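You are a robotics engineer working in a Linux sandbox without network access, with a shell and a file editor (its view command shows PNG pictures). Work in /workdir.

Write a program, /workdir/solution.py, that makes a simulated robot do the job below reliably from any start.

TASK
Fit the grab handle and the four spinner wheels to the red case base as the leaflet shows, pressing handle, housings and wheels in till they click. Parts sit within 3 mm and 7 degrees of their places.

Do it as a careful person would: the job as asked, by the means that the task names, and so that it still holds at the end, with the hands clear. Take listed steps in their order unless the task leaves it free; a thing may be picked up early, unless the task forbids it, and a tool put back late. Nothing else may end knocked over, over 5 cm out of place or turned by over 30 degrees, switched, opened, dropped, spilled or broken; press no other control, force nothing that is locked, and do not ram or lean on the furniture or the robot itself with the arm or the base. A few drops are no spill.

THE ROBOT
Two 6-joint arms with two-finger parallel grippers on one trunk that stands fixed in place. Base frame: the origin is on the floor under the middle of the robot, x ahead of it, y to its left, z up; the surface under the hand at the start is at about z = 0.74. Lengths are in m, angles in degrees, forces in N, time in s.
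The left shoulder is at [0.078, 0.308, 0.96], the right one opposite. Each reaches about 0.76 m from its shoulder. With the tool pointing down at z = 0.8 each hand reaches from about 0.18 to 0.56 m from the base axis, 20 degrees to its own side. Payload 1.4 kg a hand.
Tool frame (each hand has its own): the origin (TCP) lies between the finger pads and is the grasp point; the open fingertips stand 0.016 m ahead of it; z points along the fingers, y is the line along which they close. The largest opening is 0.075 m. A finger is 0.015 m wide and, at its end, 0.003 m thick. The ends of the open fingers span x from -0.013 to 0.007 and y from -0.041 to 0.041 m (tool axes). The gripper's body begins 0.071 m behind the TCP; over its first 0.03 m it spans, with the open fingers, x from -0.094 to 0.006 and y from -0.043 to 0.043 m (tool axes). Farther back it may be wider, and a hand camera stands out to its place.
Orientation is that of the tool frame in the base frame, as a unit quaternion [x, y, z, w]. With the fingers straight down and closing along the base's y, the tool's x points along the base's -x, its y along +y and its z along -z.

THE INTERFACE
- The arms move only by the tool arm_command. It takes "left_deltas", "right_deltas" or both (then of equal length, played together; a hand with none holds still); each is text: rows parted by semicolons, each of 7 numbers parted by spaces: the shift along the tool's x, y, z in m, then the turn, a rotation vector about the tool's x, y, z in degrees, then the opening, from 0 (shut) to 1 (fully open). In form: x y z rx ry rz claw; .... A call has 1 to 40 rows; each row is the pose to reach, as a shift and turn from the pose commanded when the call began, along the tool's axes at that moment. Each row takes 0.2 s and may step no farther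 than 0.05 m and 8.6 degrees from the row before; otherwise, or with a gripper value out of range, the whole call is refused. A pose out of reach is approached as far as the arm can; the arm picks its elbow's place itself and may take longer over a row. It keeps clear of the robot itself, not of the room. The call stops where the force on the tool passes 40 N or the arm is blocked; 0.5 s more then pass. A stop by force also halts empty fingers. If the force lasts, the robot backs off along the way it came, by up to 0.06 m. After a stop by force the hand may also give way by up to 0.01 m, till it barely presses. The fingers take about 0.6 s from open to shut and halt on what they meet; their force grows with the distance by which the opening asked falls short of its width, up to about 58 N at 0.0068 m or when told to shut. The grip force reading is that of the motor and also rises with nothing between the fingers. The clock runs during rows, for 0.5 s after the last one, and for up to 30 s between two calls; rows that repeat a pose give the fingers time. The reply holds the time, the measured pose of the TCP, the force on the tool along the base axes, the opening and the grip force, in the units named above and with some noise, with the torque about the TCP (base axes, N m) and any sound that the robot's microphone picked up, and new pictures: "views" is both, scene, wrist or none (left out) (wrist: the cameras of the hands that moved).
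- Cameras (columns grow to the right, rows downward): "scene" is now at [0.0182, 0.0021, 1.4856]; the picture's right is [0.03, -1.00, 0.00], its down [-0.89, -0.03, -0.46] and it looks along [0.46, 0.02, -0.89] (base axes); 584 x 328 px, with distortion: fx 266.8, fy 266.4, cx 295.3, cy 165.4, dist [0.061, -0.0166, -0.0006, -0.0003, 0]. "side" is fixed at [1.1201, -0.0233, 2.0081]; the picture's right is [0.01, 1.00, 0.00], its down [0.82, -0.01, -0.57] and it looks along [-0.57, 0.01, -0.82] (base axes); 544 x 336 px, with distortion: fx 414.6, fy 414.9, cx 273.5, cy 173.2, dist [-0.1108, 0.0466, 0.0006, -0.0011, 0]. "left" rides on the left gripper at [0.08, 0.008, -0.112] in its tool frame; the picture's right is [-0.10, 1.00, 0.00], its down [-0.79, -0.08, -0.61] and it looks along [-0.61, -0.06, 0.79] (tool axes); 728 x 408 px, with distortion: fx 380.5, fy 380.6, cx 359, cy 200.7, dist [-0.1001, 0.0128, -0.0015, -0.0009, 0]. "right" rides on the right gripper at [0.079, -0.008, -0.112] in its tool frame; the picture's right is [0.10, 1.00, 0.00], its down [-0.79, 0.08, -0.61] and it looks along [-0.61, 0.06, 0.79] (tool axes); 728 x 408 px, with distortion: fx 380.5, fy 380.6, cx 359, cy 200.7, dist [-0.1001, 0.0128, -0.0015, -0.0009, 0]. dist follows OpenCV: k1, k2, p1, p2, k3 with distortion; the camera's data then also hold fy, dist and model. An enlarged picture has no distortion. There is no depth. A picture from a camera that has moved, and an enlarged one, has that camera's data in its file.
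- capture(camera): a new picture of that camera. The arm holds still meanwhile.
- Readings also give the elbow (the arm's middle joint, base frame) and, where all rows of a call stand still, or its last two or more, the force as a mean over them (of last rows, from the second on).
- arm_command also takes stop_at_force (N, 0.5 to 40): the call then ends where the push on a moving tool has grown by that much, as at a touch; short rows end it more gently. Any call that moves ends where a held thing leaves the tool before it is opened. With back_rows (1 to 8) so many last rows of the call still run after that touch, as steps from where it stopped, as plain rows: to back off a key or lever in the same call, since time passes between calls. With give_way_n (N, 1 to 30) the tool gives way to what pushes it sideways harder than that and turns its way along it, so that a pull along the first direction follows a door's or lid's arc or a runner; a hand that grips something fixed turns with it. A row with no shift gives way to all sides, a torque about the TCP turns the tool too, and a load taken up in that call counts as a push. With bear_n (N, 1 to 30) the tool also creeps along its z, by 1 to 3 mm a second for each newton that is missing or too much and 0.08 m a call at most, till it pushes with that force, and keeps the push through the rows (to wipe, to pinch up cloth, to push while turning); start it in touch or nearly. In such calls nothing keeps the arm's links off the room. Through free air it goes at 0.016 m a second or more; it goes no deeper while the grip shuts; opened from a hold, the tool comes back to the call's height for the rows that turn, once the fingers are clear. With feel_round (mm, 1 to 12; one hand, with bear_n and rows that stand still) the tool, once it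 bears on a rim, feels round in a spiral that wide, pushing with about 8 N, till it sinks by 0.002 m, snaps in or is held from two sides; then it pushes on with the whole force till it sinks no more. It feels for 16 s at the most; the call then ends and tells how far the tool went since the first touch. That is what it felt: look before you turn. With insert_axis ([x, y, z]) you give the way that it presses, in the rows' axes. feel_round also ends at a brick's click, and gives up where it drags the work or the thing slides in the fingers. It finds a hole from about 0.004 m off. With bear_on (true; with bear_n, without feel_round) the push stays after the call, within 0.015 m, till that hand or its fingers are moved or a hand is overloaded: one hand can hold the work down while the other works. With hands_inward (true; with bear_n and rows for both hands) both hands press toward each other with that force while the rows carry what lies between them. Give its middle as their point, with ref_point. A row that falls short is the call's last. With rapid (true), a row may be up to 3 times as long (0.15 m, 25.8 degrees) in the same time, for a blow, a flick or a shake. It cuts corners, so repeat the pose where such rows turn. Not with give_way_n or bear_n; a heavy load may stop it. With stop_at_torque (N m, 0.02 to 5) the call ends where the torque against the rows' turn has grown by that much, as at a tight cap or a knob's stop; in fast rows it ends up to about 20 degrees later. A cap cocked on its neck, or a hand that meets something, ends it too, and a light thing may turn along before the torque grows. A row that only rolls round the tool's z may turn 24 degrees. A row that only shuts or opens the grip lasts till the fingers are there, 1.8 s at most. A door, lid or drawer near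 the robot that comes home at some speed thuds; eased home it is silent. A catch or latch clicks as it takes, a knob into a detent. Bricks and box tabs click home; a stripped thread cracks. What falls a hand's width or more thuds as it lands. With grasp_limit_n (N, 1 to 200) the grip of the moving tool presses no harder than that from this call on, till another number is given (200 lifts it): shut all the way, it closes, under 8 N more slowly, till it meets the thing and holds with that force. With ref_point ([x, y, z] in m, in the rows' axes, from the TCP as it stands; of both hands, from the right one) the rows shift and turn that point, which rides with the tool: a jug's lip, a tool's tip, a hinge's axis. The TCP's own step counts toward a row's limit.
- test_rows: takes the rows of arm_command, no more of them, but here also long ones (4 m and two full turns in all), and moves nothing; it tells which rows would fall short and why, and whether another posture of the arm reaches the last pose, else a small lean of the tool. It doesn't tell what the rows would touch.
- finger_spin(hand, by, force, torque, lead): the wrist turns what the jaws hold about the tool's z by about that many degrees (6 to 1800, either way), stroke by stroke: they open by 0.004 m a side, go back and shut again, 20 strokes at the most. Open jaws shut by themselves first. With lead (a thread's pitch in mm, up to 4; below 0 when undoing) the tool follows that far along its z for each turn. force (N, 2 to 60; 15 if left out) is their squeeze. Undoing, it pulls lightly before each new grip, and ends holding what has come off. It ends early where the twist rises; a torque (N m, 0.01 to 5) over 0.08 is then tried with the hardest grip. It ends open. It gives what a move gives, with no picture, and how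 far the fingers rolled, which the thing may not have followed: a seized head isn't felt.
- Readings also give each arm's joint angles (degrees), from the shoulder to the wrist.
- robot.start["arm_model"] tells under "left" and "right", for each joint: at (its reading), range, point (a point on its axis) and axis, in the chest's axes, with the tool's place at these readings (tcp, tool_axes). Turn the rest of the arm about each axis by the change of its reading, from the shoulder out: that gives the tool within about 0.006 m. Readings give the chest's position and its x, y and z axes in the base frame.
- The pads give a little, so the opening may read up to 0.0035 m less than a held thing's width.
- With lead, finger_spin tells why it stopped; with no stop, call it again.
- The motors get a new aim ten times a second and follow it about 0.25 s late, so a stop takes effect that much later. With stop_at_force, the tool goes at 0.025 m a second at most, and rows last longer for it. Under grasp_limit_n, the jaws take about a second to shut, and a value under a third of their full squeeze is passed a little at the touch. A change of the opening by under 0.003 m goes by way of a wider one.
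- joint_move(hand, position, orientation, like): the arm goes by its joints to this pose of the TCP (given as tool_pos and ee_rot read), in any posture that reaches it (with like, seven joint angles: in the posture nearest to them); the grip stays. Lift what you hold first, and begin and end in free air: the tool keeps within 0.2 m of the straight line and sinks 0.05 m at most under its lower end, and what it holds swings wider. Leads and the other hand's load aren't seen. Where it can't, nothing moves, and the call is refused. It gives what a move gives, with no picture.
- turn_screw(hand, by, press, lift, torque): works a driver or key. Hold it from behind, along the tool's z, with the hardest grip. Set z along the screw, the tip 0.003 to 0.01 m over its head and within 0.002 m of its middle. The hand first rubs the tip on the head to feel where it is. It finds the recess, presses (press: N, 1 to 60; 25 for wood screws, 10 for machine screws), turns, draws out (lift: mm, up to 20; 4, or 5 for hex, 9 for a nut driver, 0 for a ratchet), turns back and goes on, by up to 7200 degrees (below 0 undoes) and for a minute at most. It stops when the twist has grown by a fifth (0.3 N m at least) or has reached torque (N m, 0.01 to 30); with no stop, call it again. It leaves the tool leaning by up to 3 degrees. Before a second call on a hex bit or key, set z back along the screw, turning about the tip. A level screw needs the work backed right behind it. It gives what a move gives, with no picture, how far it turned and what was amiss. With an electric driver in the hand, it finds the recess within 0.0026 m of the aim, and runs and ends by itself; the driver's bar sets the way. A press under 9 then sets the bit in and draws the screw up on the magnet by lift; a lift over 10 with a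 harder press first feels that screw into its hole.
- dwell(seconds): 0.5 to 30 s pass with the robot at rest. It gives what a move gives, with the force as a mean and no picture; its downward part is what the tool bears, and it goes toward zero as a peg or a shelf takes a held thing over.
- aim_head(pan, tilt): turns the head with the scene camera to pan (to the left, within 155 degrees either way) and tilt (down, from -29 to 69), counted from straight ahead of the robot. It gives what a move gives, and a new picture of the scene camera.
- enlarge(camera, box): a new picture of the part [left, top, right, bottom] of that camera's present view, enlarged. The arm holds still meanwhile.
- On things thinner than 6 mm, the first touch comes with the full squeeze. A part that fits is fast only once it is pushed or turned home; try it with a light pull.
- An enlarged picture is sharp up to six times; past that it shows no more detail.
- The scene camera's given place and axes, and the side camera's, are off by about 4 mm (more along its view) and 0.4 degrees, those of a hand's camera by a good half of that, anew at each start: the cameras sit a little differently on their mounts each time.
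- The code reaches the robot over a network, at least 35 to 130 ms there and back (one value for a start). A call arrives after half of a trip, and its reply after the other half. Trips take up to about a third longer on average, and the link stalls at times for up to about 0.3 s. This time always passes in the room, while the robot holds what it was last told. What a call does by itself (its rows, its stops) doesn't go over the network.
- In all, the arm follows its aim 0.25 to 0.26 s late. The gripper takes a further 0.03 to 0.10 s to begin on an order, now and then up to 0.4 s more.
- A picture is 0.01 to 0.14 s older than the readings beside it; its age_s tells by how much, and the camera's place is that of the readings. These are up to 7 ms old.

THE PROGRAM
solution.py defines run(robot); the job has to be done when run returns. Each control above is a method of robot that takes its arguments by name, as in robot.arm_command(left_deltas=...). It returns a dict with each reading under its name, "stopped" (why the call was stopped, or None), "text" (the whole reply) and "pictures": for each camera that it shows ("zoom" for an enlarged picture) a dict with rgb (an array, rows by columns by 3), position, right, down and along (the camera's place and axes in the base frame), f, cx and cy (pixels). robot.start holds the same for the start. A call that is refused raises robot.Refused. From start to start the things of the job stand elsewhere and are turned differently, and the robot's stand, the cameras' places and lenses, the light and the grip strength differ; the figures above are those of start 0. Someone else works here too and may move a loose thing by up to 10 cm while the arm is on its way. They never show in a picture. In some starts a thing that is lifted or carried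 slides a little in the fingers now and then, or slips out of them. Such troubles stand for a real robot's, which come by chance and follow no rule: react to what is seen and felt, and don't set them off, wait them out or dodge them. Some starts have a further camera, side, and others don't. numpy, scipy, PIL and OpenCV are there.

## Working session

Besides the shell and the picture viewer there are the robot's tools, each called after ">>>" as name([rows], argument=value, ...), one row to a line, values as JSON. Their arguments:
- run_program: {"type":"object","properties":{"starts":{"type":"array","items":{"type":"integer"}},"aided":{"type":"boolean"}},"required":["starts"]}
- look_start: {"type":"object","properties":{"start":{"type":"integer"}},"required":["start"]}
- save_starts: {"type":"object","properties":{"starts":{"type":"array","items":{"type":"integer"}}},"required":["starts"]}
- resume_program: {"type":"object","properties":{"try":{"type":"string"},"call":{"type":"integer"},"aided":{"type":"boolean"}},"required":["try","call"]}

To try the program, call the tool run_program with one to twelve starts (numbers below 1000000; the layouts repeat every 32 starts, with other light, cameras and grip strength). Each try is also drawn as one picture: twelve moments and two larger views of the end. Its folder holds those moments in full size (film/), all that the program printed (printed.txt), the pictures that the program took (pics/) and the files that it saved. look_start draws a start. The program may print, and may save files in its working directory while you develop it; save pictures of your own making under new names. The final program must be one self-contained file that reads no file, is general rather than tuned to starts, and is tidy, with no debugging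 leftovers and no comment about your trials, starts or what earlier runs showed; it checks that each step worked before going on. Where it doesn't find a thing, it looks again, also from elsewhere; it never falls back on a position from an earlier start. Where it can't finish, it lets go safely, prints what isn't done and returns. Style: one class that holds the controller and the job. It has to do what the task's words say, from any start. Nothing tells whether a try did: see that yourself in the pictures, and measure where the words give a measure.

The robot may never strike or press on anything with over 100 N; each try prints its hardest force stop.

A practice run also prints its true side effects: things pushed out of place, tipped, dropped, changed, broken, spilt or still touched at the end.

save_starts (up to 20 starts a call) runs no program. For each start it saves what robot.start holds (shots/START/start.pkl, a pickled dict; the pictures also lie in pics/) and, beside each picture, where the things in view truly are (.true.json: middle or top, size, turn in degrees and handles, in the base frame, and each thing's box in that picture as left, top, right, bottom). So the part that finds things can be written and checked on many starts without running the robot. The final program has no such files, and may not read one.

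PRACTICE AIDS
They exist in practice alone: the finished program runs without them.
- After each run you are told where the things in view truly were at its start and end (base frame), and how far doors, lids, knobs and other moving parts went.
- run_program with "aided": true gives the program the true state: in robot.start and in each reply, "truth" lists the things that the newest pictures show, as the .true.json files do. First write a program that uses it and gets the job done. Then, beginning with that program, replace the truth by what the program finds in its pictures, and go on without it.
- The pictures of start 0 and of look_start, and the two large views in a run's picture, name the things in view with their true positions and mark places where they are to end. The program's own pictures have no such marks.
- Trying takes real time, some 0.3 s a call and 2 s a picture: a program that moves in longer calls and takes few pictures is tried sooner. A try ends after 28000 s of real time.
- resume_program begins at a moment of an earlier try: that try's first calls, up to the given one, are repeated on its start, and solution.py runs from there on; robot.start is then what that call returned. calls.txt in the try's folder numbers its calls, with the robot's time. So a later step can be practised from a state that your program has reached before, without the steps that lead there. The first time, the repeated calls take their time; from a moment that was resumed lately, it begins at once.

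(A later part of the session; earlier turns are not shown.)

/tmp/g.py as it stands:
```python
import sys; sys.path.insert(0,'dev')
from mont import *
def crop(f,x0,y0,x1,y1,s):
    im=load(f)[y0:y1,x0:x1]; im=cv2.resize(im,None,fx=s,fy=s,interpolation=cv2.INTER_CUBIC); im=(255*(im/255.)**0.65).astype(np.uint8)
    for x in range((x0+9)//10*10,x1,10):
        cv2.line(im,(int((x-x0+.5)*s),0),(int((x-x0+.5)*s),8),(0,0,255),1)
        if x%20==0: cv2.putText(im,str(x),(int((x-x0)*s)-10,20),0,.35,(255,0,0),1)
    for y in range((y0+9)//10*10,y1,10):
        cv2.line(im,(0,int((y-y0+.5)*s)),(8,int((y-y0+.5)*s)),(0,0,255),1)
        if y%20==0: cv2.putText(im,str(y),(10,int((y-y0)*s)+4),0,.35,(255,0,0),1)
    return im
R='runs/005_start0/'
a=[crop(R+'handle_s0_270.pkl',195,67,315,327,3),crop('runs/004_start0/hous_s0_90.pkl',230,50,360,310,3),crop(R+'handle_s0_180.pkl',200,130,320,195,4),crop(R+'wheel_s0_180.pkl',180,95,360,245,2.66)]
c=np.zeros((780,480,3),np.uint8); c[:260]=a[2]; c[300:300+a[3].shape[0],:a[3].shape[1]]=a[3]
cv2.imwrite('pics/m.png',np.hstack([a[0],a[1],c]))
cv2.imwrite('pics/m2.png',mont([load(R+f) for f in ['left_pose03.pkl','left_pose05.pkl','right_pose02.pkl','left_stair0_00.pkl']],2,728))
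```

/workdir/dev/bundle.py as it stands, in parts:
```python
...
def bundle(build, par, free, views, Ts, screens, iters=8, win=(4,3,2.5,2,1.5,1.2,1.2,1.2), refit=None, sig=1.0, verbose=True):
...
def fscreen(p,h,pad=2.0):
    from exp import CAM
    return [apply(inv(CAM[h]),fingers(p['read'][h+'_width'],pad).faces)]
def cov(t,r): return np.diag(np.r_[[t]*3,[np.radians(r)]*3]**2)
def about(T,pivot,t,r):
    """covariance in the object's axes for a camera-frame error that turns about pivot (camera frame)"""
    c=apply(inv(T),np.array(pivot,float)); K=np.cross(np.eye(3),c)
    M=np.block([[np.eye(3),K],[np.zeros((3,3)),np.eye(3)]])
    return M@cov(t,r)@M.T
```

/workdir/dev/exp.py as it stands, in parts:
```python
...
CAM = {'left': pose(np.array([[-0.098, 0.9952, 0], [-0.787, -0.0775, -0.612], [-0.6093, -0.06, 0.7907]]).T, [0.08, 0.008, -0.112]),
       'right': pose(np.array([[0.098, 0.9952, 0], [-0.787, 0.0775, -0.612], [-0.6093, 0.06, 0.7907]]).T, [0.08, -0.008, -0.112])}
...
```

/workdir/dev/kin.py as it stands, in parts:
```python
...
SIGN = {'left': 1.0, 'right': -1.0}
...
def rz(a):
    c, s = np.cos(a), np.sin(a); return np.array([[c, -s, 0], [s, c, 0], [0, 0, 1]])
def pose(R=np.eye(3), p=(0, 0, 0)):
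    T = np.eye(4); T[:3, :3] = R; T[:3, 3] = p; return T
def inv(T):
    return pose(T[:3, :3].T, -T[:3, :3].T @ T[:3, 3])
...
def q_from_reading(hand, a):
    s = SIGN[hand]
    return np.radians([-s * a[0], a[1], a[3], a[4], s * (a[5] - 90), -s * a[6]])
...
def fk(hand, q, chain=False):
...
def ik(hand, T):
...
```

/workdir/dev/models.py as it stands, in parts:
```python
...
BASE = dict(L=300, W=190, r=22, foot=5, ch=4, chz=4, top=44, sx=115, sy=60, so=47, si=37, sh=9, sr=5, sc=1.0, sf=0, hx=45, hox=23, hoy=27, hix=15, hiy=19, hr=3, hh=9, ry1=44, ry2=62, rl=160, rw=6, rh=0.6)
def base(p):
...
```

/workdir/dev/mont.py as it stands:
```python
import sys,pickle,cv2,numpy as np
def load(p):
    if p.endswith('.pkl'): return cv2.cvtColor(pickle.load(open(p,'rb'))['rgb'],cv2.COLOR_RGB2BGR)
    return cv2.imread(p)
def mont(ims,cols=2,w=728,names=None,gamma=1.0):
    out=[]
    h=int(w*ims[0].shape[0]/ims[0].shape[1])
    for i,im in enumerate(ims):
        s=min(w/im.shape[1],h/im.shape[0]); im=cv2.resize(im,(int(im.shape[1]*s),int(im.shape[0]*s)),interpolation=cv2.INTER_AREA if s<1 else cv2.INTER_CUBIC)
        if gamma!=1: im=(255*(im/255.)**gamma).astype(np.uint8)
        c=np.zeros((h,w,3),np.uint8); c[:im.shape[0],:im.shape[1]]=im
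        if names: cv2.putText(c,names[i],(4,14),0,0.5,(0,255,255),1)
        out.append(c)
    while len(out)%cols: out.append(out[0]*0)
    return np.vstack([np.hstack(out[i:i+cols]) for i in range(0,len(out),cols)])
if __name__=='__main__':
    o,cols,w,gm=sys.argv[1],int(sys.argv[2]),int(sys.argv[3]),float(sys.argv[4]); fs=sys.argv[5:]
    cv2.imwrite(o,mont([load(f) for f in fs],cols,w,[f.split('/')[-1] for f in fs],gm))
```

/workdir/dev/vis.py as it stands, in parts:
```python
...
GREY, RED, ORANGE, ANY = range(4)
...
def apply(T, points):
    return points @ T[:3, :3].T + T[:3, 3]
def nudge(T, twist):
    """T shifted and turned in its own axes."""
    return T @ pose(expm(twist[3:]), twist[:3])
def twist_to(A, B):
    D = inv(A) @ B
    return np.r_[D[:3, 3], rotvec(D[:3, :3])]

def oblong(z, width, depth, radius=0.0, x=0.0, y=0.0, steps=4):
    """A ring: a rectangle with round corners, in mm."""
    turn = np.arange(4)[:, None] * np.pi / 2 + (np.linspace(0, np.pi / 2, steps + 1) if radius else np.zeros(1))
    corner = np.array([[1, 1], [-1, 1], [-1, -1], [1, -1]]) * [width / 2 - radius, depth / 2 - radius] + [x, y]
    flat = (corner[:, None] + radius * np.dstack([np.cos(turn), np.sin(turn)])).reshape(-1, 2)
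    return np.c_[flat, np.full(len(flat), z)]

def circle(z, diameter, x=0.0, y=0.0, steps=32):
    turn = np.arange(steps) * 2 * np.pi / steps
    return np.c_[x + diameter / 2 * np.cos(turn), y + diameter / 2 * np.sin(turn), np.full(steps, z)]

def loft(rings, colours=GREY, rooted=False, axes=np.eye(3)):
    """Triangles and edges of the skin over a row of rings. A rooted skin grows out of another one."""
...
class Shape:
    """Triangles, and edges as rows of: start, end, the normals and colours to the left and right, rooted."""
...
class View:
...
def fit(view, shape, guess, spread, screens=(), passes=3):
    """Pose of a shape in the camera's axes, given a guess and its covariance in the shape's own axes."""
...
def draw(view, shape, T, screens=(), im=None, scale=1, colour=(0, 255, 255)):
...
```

View /workdir/pics/m.png

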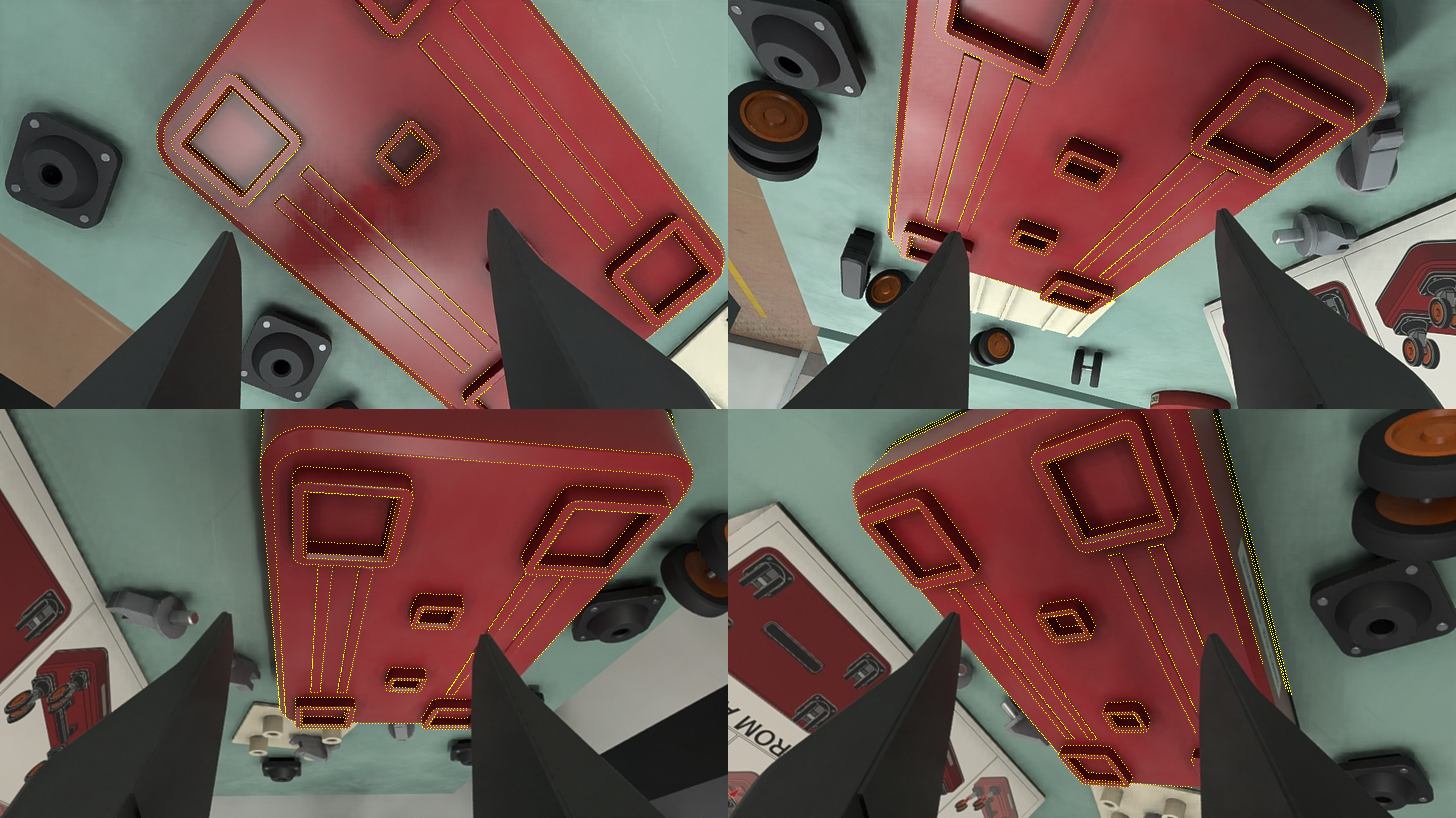

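```bash
cd /workdir; cat > /tmp/t3.py <<'EOF'
import sys,time,pickle,glob; sys.path.insert(0,'/workdir/dev')
from bundle import *; from mont import mont
from exp import CAM
np.set_printoptions(precision=2,suppress=True,linewidth=170)
R='runs/005_start0/'
BASE.update({'W': 190, 'r': 22, 'foot': 5.7, 'ch': 5.0, 'chz': 6, 'sx': 112, 'sy': 57, 'so': 48.8, 'si': 36.6, 'sh': 8.7, 'sr': 5.3, 'sc': 1.5, 'hx': 45, 'hox': 22.8, 'hoy': 26.8, 'hix': 14.6, 'hiy': 18.6, 'hr': 3.4, 'hh': 8.7, 'ry1': 44.5, 'ry2': 65.5, 'rl': 156, 'rw': 7, 'rh': 0.6})
B=base(BASE); TB=pose(rz(np.radians(-90)),(0.413,-0.001,0.74))
log=pickle.load(open(R+'log.pk','rb')); out=[]
for tag,h,qc,read in log:
    p=pickle.load(open(R+tag+'.pkl','rb')); v=View(p); sc=fscreen(p,h); G=inv(v.T)@TB
    T,H,s,n=fit(v,B,G,about(G,[0,0,-0.05],.004,2.5),sc,passes=4)
    out.append(dict(tag=tag,h=h,qc=qc,read=read,cam=v.T,T=T,H=H,s=s))
pickle.dump(out,open('/tmp/arm.pk','wb'))
print(np.array([o['s'] for o in out]))
EOF
python3 /tmp/t3.py
cat > /tmp/t4.py <<'EOF'
import sys,time,pickle,glob; sys.path.insert(0,'/workdir/dev')
from bundle import *
from exp import CAM
np.set_printoptions(precision=2,suppress=True,linewidth=170)
out=pickle.load(open('/tmp/arm.pk','rb')); TB=pose(rz(np.radians(-90)),(0.413,-0.001,0.74))
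def jac(h,q): 
    T=fk(h,q); return np.array([twist_to(T,fk(h,q+1e-5*e))/1e-5 for e in np.eye(6)]).T
for j in range(6):
    O=[o for o in out if f'stair{j}' in o['tag']]
    qr=np.array([q_from_reading('left',o['read']['left_joint angles']) for o in O]); qc=np.array([o['qc'] for o in O])
    qt=np.array([ik('left',TB@inv(o['T'])@inv(CAM['left'])) for o in O])
    tq=[]
    for o,q in zip(O,qr):
        Rm=fk('left',q)[:3,:3]; tq.append(jac('left',q).T@np.r_[Rm.T@o['read']['left_contact_force'],Rm.T@o['read']['left_ft_torque']])
    print('joint',j+1); print(' cmd ',np.degrees(qc[:,j]-qc[0,j])); print(' read',np.degrees(qr[:,j]-qc[0,j])); print(' t-r ',np.degrees(qt[:,j]-qr[:,j])); print(' torq',np.array(tq)[:,j])
print('poses: read-cmd | true-read')
for o in out:
    if 'pose' in o['tag']:
        h=o['h']; qr=q_from_reading(h,o['read'][h+'_joint angles']); qt=ik(h,TB@inv(o['T'])@inv(CAM[h]))
        print(o['tag'][0],np.degrees(qr).round(0),np.degrees(qr-o['qc']),np.degrees(qt-qr) if qt is not None else None)
EOF
python3 /tmp/t4.py
```

```text
[0.68 0.58 0.68 0.66 0.65 0.65 0.65 0.69 0.62 0.64 0.65 0.64 0.66 0.66 0.66 0.65 0.61 0.6  0.65 0.67 0.65 0.7  0.65 0.65 0.65 0.64 0.65 0.65 0.65 0.65 0.65 0.65 0.65
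 0.66 0.65 0.64 0.64 0.65 0.65 0.65 0.65 0.65 0.65 0.65 0.65 0.64 0.65 0.65 0.65 0.65 0.65 0.65 0.65 0.65 0.65 0.64 0.64 0.64 0.65 0.64 0.65 0.65 0.65 0.64 0.65 0.65
 0.65 0.64 0.64 0.64 0.65 0.64 0.64 0.65 0.64 0.65 0.65 0.65 0.65 0.65 0.65 0.65 0.65 0.65 0.65 0.65 0.66 0.66 0.66 0.65 0.65 0.65 0.65 0.65 0.65 0.64 0.65 0.65 0.65
 0.64 0.65 0.64 0.64 0.65 0.65 0.65 0.65 0.66 0.65 0.65 0.65 0.65 0.66 0.64 0.66 0.65 0.65 0.65 0.65 0.65 0.65 0.65 0.65 0.65 0.65 0.65 0.65 0.65 0.65 0.66 0.65 0.65
 0.65 0.65 0.65 0.65 0.65 0.65 0.65 0.65 0.65 0.64 0.58 0.6  0.58 0.66 0.63 0.58 0.56 0.64 0.61 0.61 0.67 0.65 0.61 0.64 0.63 0.63 0.62 0.57 0.57 0.6  0.64 0.63]
joint 1
 cmd  [ 0.   0.3  0.6  0.9  1.2  1.5  1.2  0.9  0.6  0.3  0.  -0.3 -0.6 -0.9 -1.2 -1.5 -1.2 -0.9 -0.6 -0.3]
 read [-0.08  0.12  0.32  0.72  1.12  1.32  1.12  1.02  0.92  0.52  0.22  0.12 -0.38 -0.58 -0.78 -1.08 -0.98 -0.78 -0.68 -0.48]
 t-r  [1.1  0.91 0.86 0.87 0.86 0.82 1.03 1.12 1.16 1.23 1.17 1.24 1.25 1.28 1.21 1.27 1.17 0.98 0.88 0.95]
 torq [ 0.5   0.04  0.02 -0.15 -0.14  0.09 -0.34  0.37  0.3  -0.05  0.01 -0.19  0.21  0.49 -0.14 -0.08  0.03  0.01 -0.02 -0.16]
joint 2
 cmd  [ 0.   0.3  0.6  0.9  1.2  1.5  1.2  0.9  0.6  0.3  0.  -0.3 -0.6 -0.9 -1.2 -1.5 -1.2 -0.9 -0.6 -0.3]
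 read [ 0.39  0.39  0.39  0.49  0.59  0.89  0.89  0.89  0.89  0.89  0.89  0.79  0.59  0.29 -0.01 -0.11 -0.21 -0.21 -0.21 -0.21]
 t-r  [1.95 1.96 1.97 1.94 1.86 1.87 1.88 1.93 1.94 1.92 1.94 2.03 1.99 2.   2.02 2.03 1.95 1.97 1.93 1.91]
 torq [-0.47 -0.07 -0.08  0.65 -0.42  0.29  0.03  0.    0.02  0.7  -0.09 -0.27 -0.25 -0.01  0.15 -0.16 -0.35  0.36 -0.22 -0.14]
joint 3
 cmd  [ 0.   0.3  0.6  0.9  1.2  1.5  1.2  0.9  0.6  0.3  0.  -0.3 -0.6 -0.9 -1.2 -1.5 -1.2 -0.9 -0.6 -0.3]
 read [ 0.26  0.36  0.76  0.76  1.46  1.46  1.46  1.26  1.26  0.56  0.46  0.06 -0.04 -0.64 -1.14 -1.34 -1.34 -0.84 -0.64 -0.64]
 t-r  [-1.71 -1.65 -1.62 -1.62 -1.66 -1.65 -1.65 -1.67 -1.72 -1.74 -1.6  -1.76 -1.77 -1.79 -1.75 -1.76 -1.8  -1.7  -1.75 -1.74]
 torq [-0.58 -0.15  0.42 -0.24 -0.16 -0.49  0.4   0.    0.37  0.53  0.65  0.74  0.63  0.34  0.62 -0.11  0.16  0.37 -0.67 -0.42]
joint 4
 cmd  [ 0.   0.6  1.2  1.8  2.4  3.   2.4  1.8  1.2  0.6  0.  -0.6 -1.2 -1.8 -2.4 -3.  -2.4 -1.8 -1.2 -0.6]
 read [ 0.04  0.24  0.94  1.64  2.34  2.64  2.64  2.24  1.74  1.04  0.24 -0.36 -0.76 -1.16 -1.86 -2.46 -2.56 -1.86 -1.26 -0.46]
 t-r  [1.81 1.82 1.78 1.73 1.7  1.88 1.92 1.76 1.8  1.87 1.91 1.9  1.85 1.95 1.9  1.91 1.95 1.86 1.85 1.86]
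 torq [ 0.26 -0.47 -0.33  0.19  0.33  0.14  0.32  0.1   0.16  0.01  0.01 -0.27 -0.09 -0.08 -0.37 -0.2  -0.18 -0.13 -0.03  0.34]
joint 5
 cmd  [ 0.   0.6  1.2  1.8  2.4  3.   2.4  1.8  1.2  0.6  0.  -0.6 -1.2 -1.8 -2.4 -3.  -2.4 -1.8 -1.2 -0.6]
 read [-0.21  0.09  0.69  1.39  1.99  2.59  2.49  2.09  1.59  1.19  0.49 -0.31 -0.71 -1.41 -2.11 -2.91 -2.71 -2.01 -1.71 -1.01]
 t-r  [-0.7  -0.7  -0.71 -0.74 -0.77 -0.75 -0.66 -0.64 -0.61 -0.54 -0.59 -0.55 -0.51 -0.54 -0.59 -0.53 -0.68 -0.71 -0.71 -0.76]
 torq [-0.19 -0.2  -0.04 -0.    0.13 -0.02 -0.09  0.03 -0.05 -0.07  0.11 -0.03  0.03  0.07 -0.14  0.03 -0.14 -0.11 -0.03 -0.12]
joint 6
 cmd  [ 0.   0.6  1.2  1.8  2.4  3.   2.4  1.8  1.2  0.6  0.  -0.6 -1.2 -1.8 -2.4 -3.  -2.4 -1.8 -1.2 -0.6]
 read [-0.27  0.33  0.93  1.53  1.93  2.63  2.63  2.13  1.53  1.03  0.53 -0.17 -0.87 -1.57 -2.27 -2.77 -2.67 -2.07 -1.37 -1.07]
 t-r  [1.16 1.08 1.13 1.13 1.06 1.1  1.1  1.2  1.22 1.18 1.2  1.17 1.2  1.22 1.24 1.17 1.11 1.08 1.09 1.1 ]
 torq [-0.04 -0.04 -0.01 -0.01 -0.04 -0.04 -0.02 -0.03  0.05  0.02  0.04 -0.    0.    0.06  0.02  0.06  0.04 -0.02 -0.03 -0.07]
poses: read-cmd | true-read
l [-56.  31.  81.  63.  26.  75.] [-0.05 -0.32 -0.25  0.41 -0.38 -0.4 ] [ 1.37  1.61 -0.64  1.27 -0.67  1.33]
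l [-43.  16. 118.  20.  21. -15.] [-0.31  0.49 -0.2   0.33  0.29  0.37] [ 1.47  1.84 -0.78  0.76 -1.16  2.08]
l [-53.  28.  86.  63.  19.  78.] [ 0.29 -0.74  0.63 -0.14  0.31 -0.25] [ 1.41  1.68 -0.76  1.32 -0.56  1.2 ]
l [-27.  37.  74.  65. -18.  80.] [ 0.01 -0.78  0.27  0.03  0.36 -0.16] [ 0.56  1.92 -1.91  2.2  -0.52  0.65]
l [-26.  38.  72.  73.  -3. -77.] [-0.27 -0.41  0.07 -0.53 -0.19  0.26] [ 0.81  1.9  -1.86  1.88 -0.36  0.94]
l [-21.  20. 103.  41. -25.  35.] [-0.47  1.03 -0.7   0.53  0.6  -0.45] [ 0.61  1.98 -1.59  1.94 -0.68  0.86]
l [-32.  23. 103.  34. -16.  12.] [-0.27 -0.13 -0.03  0.03 -0.   -0.04] [ 1.2   1.91 -1.65  2.01 -0.79  1.25]
l [-34.  29.  74.  76.   4.   2.] [ 0.39 -0.51  0.23 -0.32 -0.4   0.77] [ 1.13  1.91 -1.72  1.76 -0.63  1.05]
l [-34.  46.  50.  82.   4. -50.] [ 0.39 -0.9   0.94 -0.59 -0.1   0.61] [ 1.18  2.28 -2.68  2.35 -0.46  1.1 ]
l [-39.  -8. 136.  19.  10. -39.] [ 0.8   0.34 -0.71  0.53 -0.7   0.28] [ 1.9   2.02 -0.41  0.39 -1.25  1.9 ]
l [-46.  21. 101.  56.  24. -88.] [ 0.28 -0.64  0.23 -0.15 -0.61  0.48] [ 1.79  1.19 -0.38  0.87 -0.56  1.69]
l [-24.  36.  65.  77.  -7.  58.] [-0.26 -0.13 -0.3  -0.07  0.45 -0.45] [ 0.44  1.93 -2.03  2.11 -0.5   0.58]
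l [-40.  24.  96.  52.   9. -96.] [ 0.15  0.62  0.05  0.07 -0.5   0.4 ] [ 1.55  1.38 -0.53  1.15 -0.63  1.54]
l [-40.  32.  76.  63.  10.  37.] [ 0.24 -0.74  0.49 -0.26 -0.14 -0.58] [ 1.22  1.9  -1.57  1.85 -0.74  1.14]
l [-41.  47.  59.  67.  16. -17.] [ 0.45 -0.45  0.04 -0.28 -0.59  0.4 ] [ 1.33  2.02 -1.92  1.92 -0.69  1.39]
l [-20.  29.  79.  71. -11. -40.] [-0.27  0.73 -0.31 -0.16  0.39  0.39] [ 0.75  1.68 -1.35  1.37 -0.45  0.91]
l [-18.  27. 101.  34. -30.  45.] [-0.29  0.82 -0.47  0.57  0.82 -0.56] [ 0.4   1.88 -1.86  2.1  -0.63  0.6 ]
l [-51.  27.  96.  51.  35. -53.] [ 0.35  0.72  0.62 -0.29 -0.52  0.4 ] [ 1.91  1.45 -0.54  0.71 -0.75  2.03]
l [-32.  33.  83.  51. -12.  72.] [-0.36 -0.64  0.56 -0.21  0.61 -0.42] [ 0.62  1.76 -1.58  2.08 -0.51  0.82]
l [-22.  21.  97.  53. -12.   1.] [-0.13  0.97 -0.82  0.11  0.04  0.64] [ 0.67  1.93 -1.4   1.67 -0.63  1.  ]
l [ -48.   18.  100.   46.   14. -106.] [ 0.35  1.11 -0.48  0.13 -0.44  0.32] [ 1.65  1.5  -0.43  1.15 -0.75  1.7 ]
l [-18.  42.  63.  80. -20. -74.] [ 0.27 -1.08  1.29 -0.85  0.46 -0.  ] [ 0.62  1.8  -1.89  1.77 -0.28  0.55]
r [ 40.  32.  82.  60.  12. -68.] [ 0.03 -0.11 -1.12  0.64 -0.54  0.47] [-0.26 -0.18 -0.09  0.91 -0.59  1.44]
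r [ 36.  44.  52.  81.   2. -42.] [ 0.46 -0.32 -0.33  0.1   0.22  0.01] [ 0.11  0.44 -1.19  1.22 -0.14  1.48]
r [ 56.  19.  95.  63. -23.  81.] [-0.21  0.93 -0.27  0.27  0.31 -0.33] [-0.13  0.17 -0.42  0.52 -0.37  1.57]
r [ 42.  42.  67.  77. -24.  96.] [ 0.14 -0.7   0.33 -0.48  0.35 -0.42] [ 0.18  0.38 -0.93  0.31 -0.27  1.51]
r [ 39.  10. 107.  47. -14.  73.] [ 0.61  0.27  0.32  0.16 -0.71  0.82] [ 0.24 -0.08 -0.18  0.41 -0.45  1.53]
r [ 24.  28.  82.  59.  16. -81.] [ 0.29 -0.98  0.98 -0.56 -0.3   0.47] [ 0.09 -0.42  0.14  0.59 -0.56  1.46]
r [ 57.  23.  98.  56. -31.  94.] [-0.31  0.62  0.09 -0.17  0.56 -0.26] [-0.11  0.23 -0.5   0.66 -0.38  1.51]
r [ 43.  41.  60.  79. -18.  99.] [-0.12 -1.14  0.75 -0.53 -0.5  -0.58] [ 0.18  0.6  -1.31  0.9  -0.44  1.57]
r [ 36.  16. 106.  45.  -2. -99.] [ 0.25  0.53 -0.05  0.32 -0.18  0.34] [ 0.02 -0.35  0.15  0.7  -0.36  1.37]
r [ 25.  37.  79.  66.  16. -25.] [ 0.3  -0.84  1.02 -0.86 -0.42 -0.25] [ 0.12  0.16 -0.79  0.8  -0.6   1.47]
r [ 42.  46.  57.  77. -16.  73.] [-0.17 -0.45 -0.09 -0.03  0.5  -0.43] [-0.07  0.47 -1.08  0.75 -0.54  1.71]
r [ 43.  41.  66.  81. -15. -75.] [-0.21  1.32 -0.7  -0.24 -0.28  0.39] [-0.01  0.22 -0.48  0.59 -0.34  1.73]
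r [ 33.   9. 121.  25.  15. -41.] [ 0.35  0.99 -0.94  0.94 -0.59 -0.37] [-0.01 -0.4   0.07  0.95 -0.41  1.22]
r [ 52.  46.  61.  74. -18. -77.] [-0.21 -0.5  -0.07 -0.01  0.54  0.69] [-0.07 -0.26  0.27  0.3  -0.39  1.68]
r [ 42.   6. 121.  30.  -9. -21.] [ 0.44  0.73 -0.66  0.66 -0.6  -0.25] [ 0.32 -0.35  0.09  0.78 -0.31  1.51]
r [ 23.  20. 109.  36.  15.  84.] [ 0.57 -0.75  0.72 -0.32 -0.54  0.  ] [-0.08  0.07 -0.89  1.13 -0.42  1.28]
r [21. 34. 73. 68. 13.  7.] [ 0.43 -1.15  0.9  -0.58  0.4   0.43] [ 0.18  0.22 -0.88  0.89 -0.35  1.61]
r [ 15.  37.  81.  58.  32. -61.] [ 0.24 -0.48 -0.53  0.54 -0.49  0.38] [ 0.05 -0.09 -0.39  0.95 -0.5   1.37]
r [ 67.  25.  96.  55. -35.  69.] [-0.36  0.47  0.24 -0.12  0.46 -0.43] [ 0.04 -0.    0.15  0.14 -0.35  1.5 ]
r [ 14.  40.  73.  65.  28. -78.] [ 0.27 -0.76  0.97 -1.16 -0.53  0.45] [-0.01  0.1  -0.71  1.13 -0.5   1.25]
r [ 38.  40.  66.  76. -12.  81.] [-0.35  0.69  0.55 -0.43  0.37 -0.43] [-0.16  0.56 -1.09  0.6  -0.25  1.57]
r [ 33.  38.  73.  65.   3. -48.] [ 0.09  0.79 -0.13  0.27 -0.35  0.22] [ 0.2   0.08 -0.41  0.9  -0.43  1.57]
```

```bash
cd /workdir; cat > /tmp/t5.py <<'EOF'
import sys,time,pickle,glob; sys.path.insert(0,'/workdir/dev')
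from bundle import *
from exp import CAM
from scipy.optimize import least_squares
np.set_printoptions(precision=2,suppress=True,linewidth=170)
out=pickle.load(open('/tmp/arm.pk','rb')); TB=pose(rz(np.radians(-90)),(0.413,-0.001,0.74))
def grav(h,q):
    def U(q):
        T,P=fk(h,q,True); return 9.81*(1.0*(P[0,2]+P[1,2])/2+1.0*(P[1,2]+P[2,2])/2+0.45*P[2,2]+.35*P[3,2]+0.7*apply(T,np.array([-.04,0,-.1]))[2])
    return -np.array([(U(q+1e-5*e)-U(q))/1e-5 for e in np.eye(6)])
for h in SIGN:
    O=[o for o in out if o['h']==h and ('pose' in o['tag'] or o['tag'][-2:] in('05','15'))]
    Q=np.array([q_from_reading(h,o['read'][h+'_joint angles']) for o in O]); C=np.array([o['qc'] for o in O]); G=np.array([grav(h,q) for q in Q])
    Sg=np.tanh(np.degrees(C-Q)/0.15)
    blocks=dict(off=(6,np.radians(2)),mount=(6,None),base=(6,None),flex=(6,np.radians(.3)),lash=(6,np.radians(.2)),gain=(6,0.02),sin=(12,np.radians(.5)))
    for use in (['off'],['off','mount'],['off','mount','base'],['off','mount','base','lash'],['off','mount','base','lash','flex'],['off','mount','base','lash','gain'],['off','mount','base','lash','flex','gain'],['off','mount','base','lash','flex','sin']):
        sc={k:(np.full(n,s) if s else np.r_[[.003]*3,[.01]*3]) for k,(n,s) in blocks.items()}
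        def unpack(x):
            P={k:np.zeros(n) for k,(n,_) in blocks.items()}; i=0
            for k in use: P[k]=x[i:i+len(sc[k])]*sc[k]; i+=len(sc[k])
            return P
        def err(x):
            P=unpack(x); E=[]
            for o,q,g,s in zip(O,Q,G,Sg):
                T=nudge(fk(h,q+P['off']+P['flex']*g-P['lash']*s+P['gain']*(q-Q.mean(0))+P['sin'][:6]*np.sin(q)+P['sin'][6:]*np.cos(q))@CAM[h],P['mount'])
                E.append(twist_to(T@inv(CAM[h]),nudge(TB,P['base'])@inv(o['T'])@inv(CAM[h])))
            return np.array(E)
        r=least_squares(lambda x:np.r_[(err(x)/np.r_[[.0005]*3,[.002]*3]).ravel(),x],np.zeros(sum(len(sc[k]) for k in use)))
        print(h,use,err(r.x).std(0)*np.r_[[1000]*3,[57.3]*3])
        if len(use)>=5:
            P=unpack(r.x); print('     ',{k:(P[k]*np.r_[[1000]*3,[57.3]*3] if k in('mount','base') else np.degrees(P[k])) for k in use})
    print('sag fit: read-cmd vs gravity'); 
    for j in range(6): print(j,np.polyfit(G[:,j],np.degrees(Q-C)[:,j],1) if G[:,j].std()>1e-3 else '',G[:,j].mean().round(2),np.degrees(Q-C)[:,j].std().round(2))
EOF
python3 /tmp/t5.py | sed 's/array//g'
```

```text
left ['off'] [1.72 1.67 1.5  0.14 0.16 0.15]
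left ['off', 'mount'] [1.4  1.47 1.16 0.14 0.13 0.15]
left ['off', 'mount', 'base'] [0.48 0.72 0.46 0.09 0.1  0.15]
left ['off', 'mount', 'base', 'lash'] [0.41 0.63 0.45 0.07 0.1  0.11]
left ['off', 'mount', 'base', 'lash', 'flex'] [0.38 0.62 0.42 0.07 0.09 0.11]
      {'off': ([ 1.23, -0.35,  0.42,  1.56, -1.13,  0.62]), 'mount': ([ 0.36, -1.15,  3.11, -0.1 , -0.09, -0.04]), 'base': ([-1.8 , -5.83,  2.16, -0.3 , -0.57,  0.61]), 'lash': ([ 0.11,  0.02, -0.01,  0.  ,  0.02,  0.05]), 'flex': ([ 0.  ,  0.02,  0.04,  0.45,  0.2 , -0.01])}
left ['off', 'mount', 'base', 'lash', 'gain'] [0.37 0.58 0.36 0.06 0.09 0.1 ]
      {'off': ([ 1.22,  0.28,  0.22,  1.93, -1.14,  0.6 ]), 'mount': ([ 0.41, -0.42,  2.37, -0.12, -0.09, -0.04]), 'base': ([-2.1 , -6.28,  1.8 , -0.56, -0.4 ,  0.63]), 'lash': ([ 0.09,  0.02, -0.01, -0.  ,  0.02,  0.08]), 'gain': ([-0.49,  0.16, -0.03, -0.34, -0.35,  0.04])}
left ['off', 'mount', 'base', 'lash', 'flex', 'gain'] [0.37 0.58 0.35 0.06 0.09 0.1 ]
      {'off': ([ 1.22,  0.68, -0.42,  1.82, -1.14,  0.6 ]), 'mount': ([ 0.41, -0.56,  2.52, -0.12, -0.09, -0.04]), 'base': ([-2.04, -6.18,  1.07, -0.57, -0.39,  0.62]), 'lash': ([ 0.09,  0.03, -0.01, -0.  ,  0.02,  0.08]), 'flex': ([ 0.  , -0.04,  0.14,  0.19, -0.05, -0.02]), 'gain': ([-0.49,  0.44,  0.02, -0.18, -0.38,  0.04])}
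left ['off', 'mount', 'base', 'lash', 'flex', 'sin'] [0.36 0.58 0.36 0.06 0.09 0.1 ]
      {'off': ([ 1.13,  0.25,  0.06,  1.29, -1.13,  0.57]), 'mount': ([ 0.39, -0.67,  2.66, -0.12, -0.09, -0.04]), 'base': ([-1.9 , -5.95,  0.98, -0.55, -0.4 ,  0.62]), 'lash': ([ 0.09,  0.03, -0.01, -0.01,  0.02,  0.07]), 'flex': ([-0.  ,  0.02,  0.06,  0.27, -0.02, -0.02]), 'sin': ([-0.44,  0.06, -0.18,  0.39, -0.36,  0.04, -0.19, -0.06, -0.07,  0.44,  0.  ,  0.06])}
sag fit: read-cmd vs gravity
0  0.0 0.29
1 [-0.2   1.81] 8.89 0.65
2 [-1.35  6.69] 4.96 0.45
3 [ 1.3  -0.17] 0.13 0.33
4 [ 2.4  -0.02] -0.01 0.38
5 [13.75  0.07] 0.0 0.35
right ['off'] [1.26 1.03 0.89 0.16 0.12 0.18]
right ['off', 'mount'] [1.12 0.8  0.71 0.16 0.11 0.17]
right ['off', 'mount', 'base'] [0.83 0.56 0.5  0.14 0.11 0.15]
right ['off', 'mount', 'base', 'lash'] [0.62 0.45 0.26 0.11 0.1  0.09]
right ['off', 'mount', 'base', 'lash', 'flex'] [0.57 0.36 0.19 0.1  0.08 0.09]
      {'off': ([-0.12, -0.49, -0.17,  0.15, -0.19,  1.76]), 'mount': ([ 1.31,  2.5 , -3.  ,  0.01,  0.05,  0.09]), 'base': ([ 0.34, -2.39,  1.03, -0.32,  0.14, -0.37]), 'lash': ([0.17, 0.06, 0.01, 0.05, 0.02, 0.05]), 'flex': ([-0.  ,  0.05,  0.1 ,  0.44,  0.57, -0.  ])}
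right ['off', 'mount', 'base', 'lash', 'gain'] [0.48 0.3  0.23 0.1  0.08 0.09]
      {'off': ([-0.13, -0.09,  0.55,  0.34, -0.19,  1.74]), 'mount': ([ 1.29,  3.02, -3.52, -0.04,  0.05,  0.09]), 'base': ([ 1.98, -4.33,  0.79, -0.56, -0.07, -0.37]), 'lash': ([0.16, 0.07, 0.  , 0.06, 0.01, 0.05]), 'gain': ([-0.1 ,  0.09, -0.5 , -0.76, -0.59,  0.  ])}
right ['off', 'mount', 'base', 'lash', 'flex', 'gain'] [0.49 0.28 0.22 0.1  0.07 0.09]
      {'off': ([-0.13, -0.32, -0.09,  0.33, -0.18,  1.75]), 'mount': ([ 1.29,  2.81, -3.29, -0.04,  0.05,  0.09]), 'base': ([ 1.84, -4.22,  0.12, -0.59, -0.07, -0.38]), 'lash': ([ 0.16,  0.07, -0.  ,  0.05,  0.01,  0.05]), 'flex': ([-0.  ,  0.04,  0.11,  0.16,  0.04,  0.  ]), 'gain': ([-0.11, -0.06, -0.38, -0.6 , -0.61,  0.  ])}
right ['off', 'mount', 'base', 'lash', 'flex', 'sin'] [0.49 0.28 0.2  0.1  0.07 0.09]
      {'off': ([-0.01, -0.29, -0.23,  0.11, -0.2 ,  1.73]), 'mount': ([ 1.28,  2.8 , -3.28, -0.03,  0.05,  0.09]), 'base': ([ 1.53, -3.8 ,  0.4 , -0.54, -0.03, -0.38]), 'lash': ([ 0.16,  0.06, -0.01,  0.05,  0.01,  0.06]), 'flex': ([-0.  ,  0.03,  0.1 ,  0.28,  0.1 ,  0.  ]), 'sin': ([-0.18,  0.07,  0.09, -0.05, -0.54,  0.02, -0.04,  0.05,  0.32,  0.54, -0.  ,  0.04])}
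sag fit: read-cmd vs gravity
0  0.0 0.3
1 [-0.25  2.12] 8.8 0.77
2 [ 0.59 -2.83] 4.92 0.63
3 [ 1.59 -0.23] 0.1 0.51
4 [ 2.   -0.15] 0.02 0.45
5 [-25.01   0.03] -0.0 0.42
```

```bash
cd /workdir; cat >> dev/models.py <<'EOF'

BASE.update({'W': 190, 'r': 22, 'foot': 5.7, 'ch': 5.0, 'chz': 6, 'sx': 112, 'sy': 57, 'so': 48.8, 'si': 36.6, 'sh': 8.7, 'sr': 5.3, 'sc': 1.5, 'hx': 45, 'hox': 22.8, 'hoy': 26.8, 'hix': 14.6, 'hiy': 18.6, 'hr': 3.4, 'hh': 8.7, 'ry1': 44.5, 'ry2': 65.5, 'rl': 156, 'rw': 7, 'rh': 0.6})
ALONG_X = np.array([[0, 0, 1.0], [1, 0, 0], [0, 1, 0]])
FORK = dict(sl=18, sd=10, sc=1, ct=4.3, cd=30, t=13, b0=-12, b1=12, z1=10, z2=24, z3=30, t0=0, t1=24, slot=7, z4=36, top=40, tx=9, tin=2.5, tout=2.5)
def fork(p):
    g = type('P', (), p)
    side = np.array([(g.b0, g.ct), (g.b1, g.ct), (g.t1, g.z2), (g.t1, g.z3), (g.t0, g.z3), (g.b0, g.z1)])
    skins = [loft([circle(-g.sl, g.sd - 2 * g.sc, steps=20), circle(-g.sl + g.sc, g.sd, steps=20), circle(0, g.sd, steps=20)]),
             loft([circle(0, g.cd), circle(g.ct, g.cd)]),
             loft([np.c_[side, np.full(6, x)] for x in (-g.t / 2, g.t / 2)], axes=ALONG_X)]
    w = (g.t1 - g.t0 - g.slot) / 2
    for y, s in ((g.t0 + w / 2, 1), (g.t1 - w / 2, -1)):
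        skins.append(loft([oblong(g.z3, g.t, w, 0, 0, y), oblong(g.z4, g.t, w, 0, 0, y), oblong(g.top, g.tx, w - g.tin - g.tout, 0, 0, y + s * (g.tout - g.tin) / 2)], GREY, True))
    return Shape(*skins)
HOUS = dict(pl=8.7, pw=36, pr=2, pc=1, t=8, r=9, d0=42, d1=28, h=19.3, h0=13.5, h1=10.5, hc=1.5, rv=20, rd=5, rh=0.6, w=54)
def housing(p):
    g = type('P', (), p)
    skins = [loft([oblong(-g.pl, g.pw - 2 * g.pc, g.pw - 2 * g.pc, g.pr), oblong(-g.pl + g.pc, g.pw, g.pw, g.pr), oblong(0, g.pw, g.pw, g.pr)]),
             loft([oblong(0, g.w, g.w, g.r), oblong(g.t, g.w, g.w, g.r)]),
             loft([circle(g.t, g.d0), circle(g.h, g.d1), circle(g.h, g.h0), circle(g.h - g.hc, g.h1), circle(g.t + .05, g.h1)], GREY, True)]
    for a in (-1, 1):
        for b in (-1, 1):
            skins.append(loft([circle(g.t, g.rd, a * g.rv, b * g.rv, 12), circle(g.t + g.rh, g.rd, a * g.rv, b * g.rv, 12)], GREY, True))
    return Shape(*skins)
WHEEL = dict(D=50, xi=7.2, xo=19, c=1.5, cx=1.5, hub=34, hubi=34, rim=29, rec=2, cap=11, ax=7, caph=1.5)
def wheel(p):
    g = type('P', (), p)
    rings = [circle(g.xi, g.hubi), circle(g.xi, g.D - 2 * g.c), circle(g.xi + g.cx, g.D), circle(g.xo - g.cx, g.D), circle(g.xo, g.D - 2 * g.c), circle(g.xo, g.hub), circle(g.xo, g.rim), circle(g.xo - g.rec, g.rim - 1)]
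    cols = [ORANGE, GREY, GREY, GREY, GREY, GREY, ORANGE, ORANGE, ORANGE]
    return Shape(loft(rings, cols, axes=ALONG_X), loft(rings, cols, axes=rz(np.pi) @ ALONG_X), loft([circle(-g.xi, g.ax, steps=12), circle(g.xi, g.ax, steps=12)], axes=ALONG_X))
HANDLE = dict(pl=8.7, px=14, py=18, pr=1, lx=18, ly=21.5, lr=1.5, lh=16, x=45, L=116, W=22, r=7, c=2.5, cz=2.5, c0=2, top=28)
def handle(p):
    g = type('P', (), p)
    skins = [loft([oblong(g.lh, g.L - 2 * g.c0, g.W - 2 * g.c0, g.r - g.c0), oblong(g.lh + g.c0, g.L, g.W, g.r), oblong(g.top - g.cz, g.L, g.W, g.r), oblong(g.top, g.L - 2 * g.c, g.W - 2 * g.c, g.r - g.c)])]
    for x in (-g.x, g.x):
        skins += [loft([oblong(z, g.px, g.py, g.pr, x, steps=2) for z in (-g.pl, 0)]), loft([oblong(z, g.lx, g.ly, g.lr, x, steps=2) for z in (0, g.lh + 1)])]
    return Shape(*skins)
EOF
cat > /tmp/t6.py <<'EOF'
import sys,time,pickle,glob; sys.path.insert(0,'/workdir/dev')
from bundle import *; from mont import mont
np.set_printoptions(precision=3,suppress=True,linewidth=150)
def multi(v,S,G,sc,t=.005,r=2.5):
    best=None
    for d in [(0,0)]+[(a,b) for a in(-.007,0,.007) for b in (-.007,0,.007)]:
        G2=G.copy(); G2[:2,3]+=d
        res=fit(v,S,G2,cov(t,r),sc,passes=4)
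        if best is None or res[2]>best[2]: best=res
    return best
if __name__=='__main__':
    Rm=rz(np.radians(-165))@rx(np.radians(-68)); TF=pose(Rm,np.array([.38,.225,.754])-Rm@[0,.0045,.011])
    S=fork(FORK); V=[];Ts=[];Sc=[]
    for f in sorted(glob.glob('runs/005_start0/forkC*.pkl')+glob.glob('runs/003_start0/forkA?z.pkl')):
        p=pickle.load(open(f,'rb')); v=View(p); sc=fscreen(p,'left'); G=inv(v.T)@TF
        T,H,s,n=multi(v,S,G,sc); print(f[-12:],'%.2f'%s,n,twist_to(G,T)*np.r_[[1000]*3,[57.3]*3])
        V.append(v);Ts.append(T);Sc.append(sc)
    par=FORK
    for k in range(3):
        par=bundle(fork,par,[k for k in FORK if k not in('cd',)],V,Ts,Sc,refit=cov(.001,1.5),win=(8,6,5,4,3,2,1.5,1.5))
    S=fork(par)
    cv2.imwrite('pics/m.png',mont([draw(V[i],S,Ts[i],Sc[i])[20:400,130:600] for i in range(len(V))],4,420))
EOF
python3 /tmp/t6.py
```

```text
/forkA0z.pkl 0.44 373 [0.574 1.927 1.739 0.673 1.007 1.673]
/forkA1z.pkl 0.49 253 [-0.415 -0.024  6.355 -1.715  1.016  1.902]
/forkA2z.pkl 0.38 407 [-3.657 -2.629  3.049 -1.057  1.545  1.719]
/forkA3z.pkl 0.38 339 [ 0.073 -5.264  6.873 -3.232 -2.771 -0.641]
0/forkC0.pkl 0.30 478 [ 1.587 -6.17   9.476 -1.365 -2.53   1.086]
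0/forkC1.pkl 0.32 470 [-1.22  -6.902  3.78  -2.809 -2.72  -0.291]
0/forkC2.pkl 0.31 590 [-0.68  -2.564 11.973  1.688  5.947  0.459]
0/forkC3.pkl 0.40 411 [-2.659 -2.883  0.59  -2.291  0.661  1.871]
0/forkC4.pkl 0.44 424 [ 0.833  1.753  4.978 -2.467  1.422  2.132]
0/forkC5.pkl 0.38 514 [-0.824 -0.024  0.578 -1.663  0.791  1.331]
support [0.63 0.67 0.57 0.67 0.62 0.54 0.53 0.58 0.63 0.6 ]
{'sl': 18.9, 'sd': 10.26, 'sc': 1.36, 'ct': 5.11, 't': 13.27, 'b0': -13.56, 'b1': 13.4, 'z1': 10.8, 'z2': 23.29, 'z3': 29.27, 't0': 1.86, 't1': 24.24, 'slot': 8.46, 'z4': 36.78, 'top': 40.41, 'tx': 9.6, 'tin': 2.49, 'tout': 2.65}
sd [0.03 0.02 0.02 0.01 0.02 0.02 0.06 0.03 0.09 0.03 0.03 0.05 0.04 0.04 0.05 0.06 0.04 0.04]
support [0.65 0.66 0.56 0.66 0.62 0.53 0.53 0.58 0.66 0.6 ]
{'sl': 19.0, 'sd': 10.34, 'sc': 1.37, 'ct': 5.2, 't': 13.38, 'b0': -13.77, 'b1': 13.47, 'z1': 10.79, 'z2': 23.45, 'z3': 29.4, 't0': 1.75, 't1': 24.35, 'slot': 8.6, 'z4': 37.1, 'top': 40.74, 'tx': 9.68, 'tin': 2.55, 'tout': 2.91}
sd [0.03 0.02 0.02 0.01 0.02 0.03 0.06 0.03 0.09 0.04 0.04 0.05 0.04 0.04 0.05 0.06 0.05 0.05]
support [0.65 0.65 0.57 0.64 0.59 0.54 0.53 0.58 0.65 0.62]
{'sl': 19.02, 'sd': 10.35, 'sc': 1.38, 'ct': 5.22, 't': 13.43, 'b0': -13.82, 'b1': 12.87, 'z1': 10.68, 'z2': 23.4, 'z3': 29.52, 't0': 1.78, 't1': 24.06, 'slot': 8.36, 'z4': 37.24, 'top': 41.16, 'tx': 9.57, 'tin': 3.5, 'tout': 3.57}
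sd [0.03 0.02 0.02 0.01 0.02 0.03 0.06 0.03 0.09 0.04 0.03 0.05 0.04 0.04 0.05 0.08 0.05 0.04]
```

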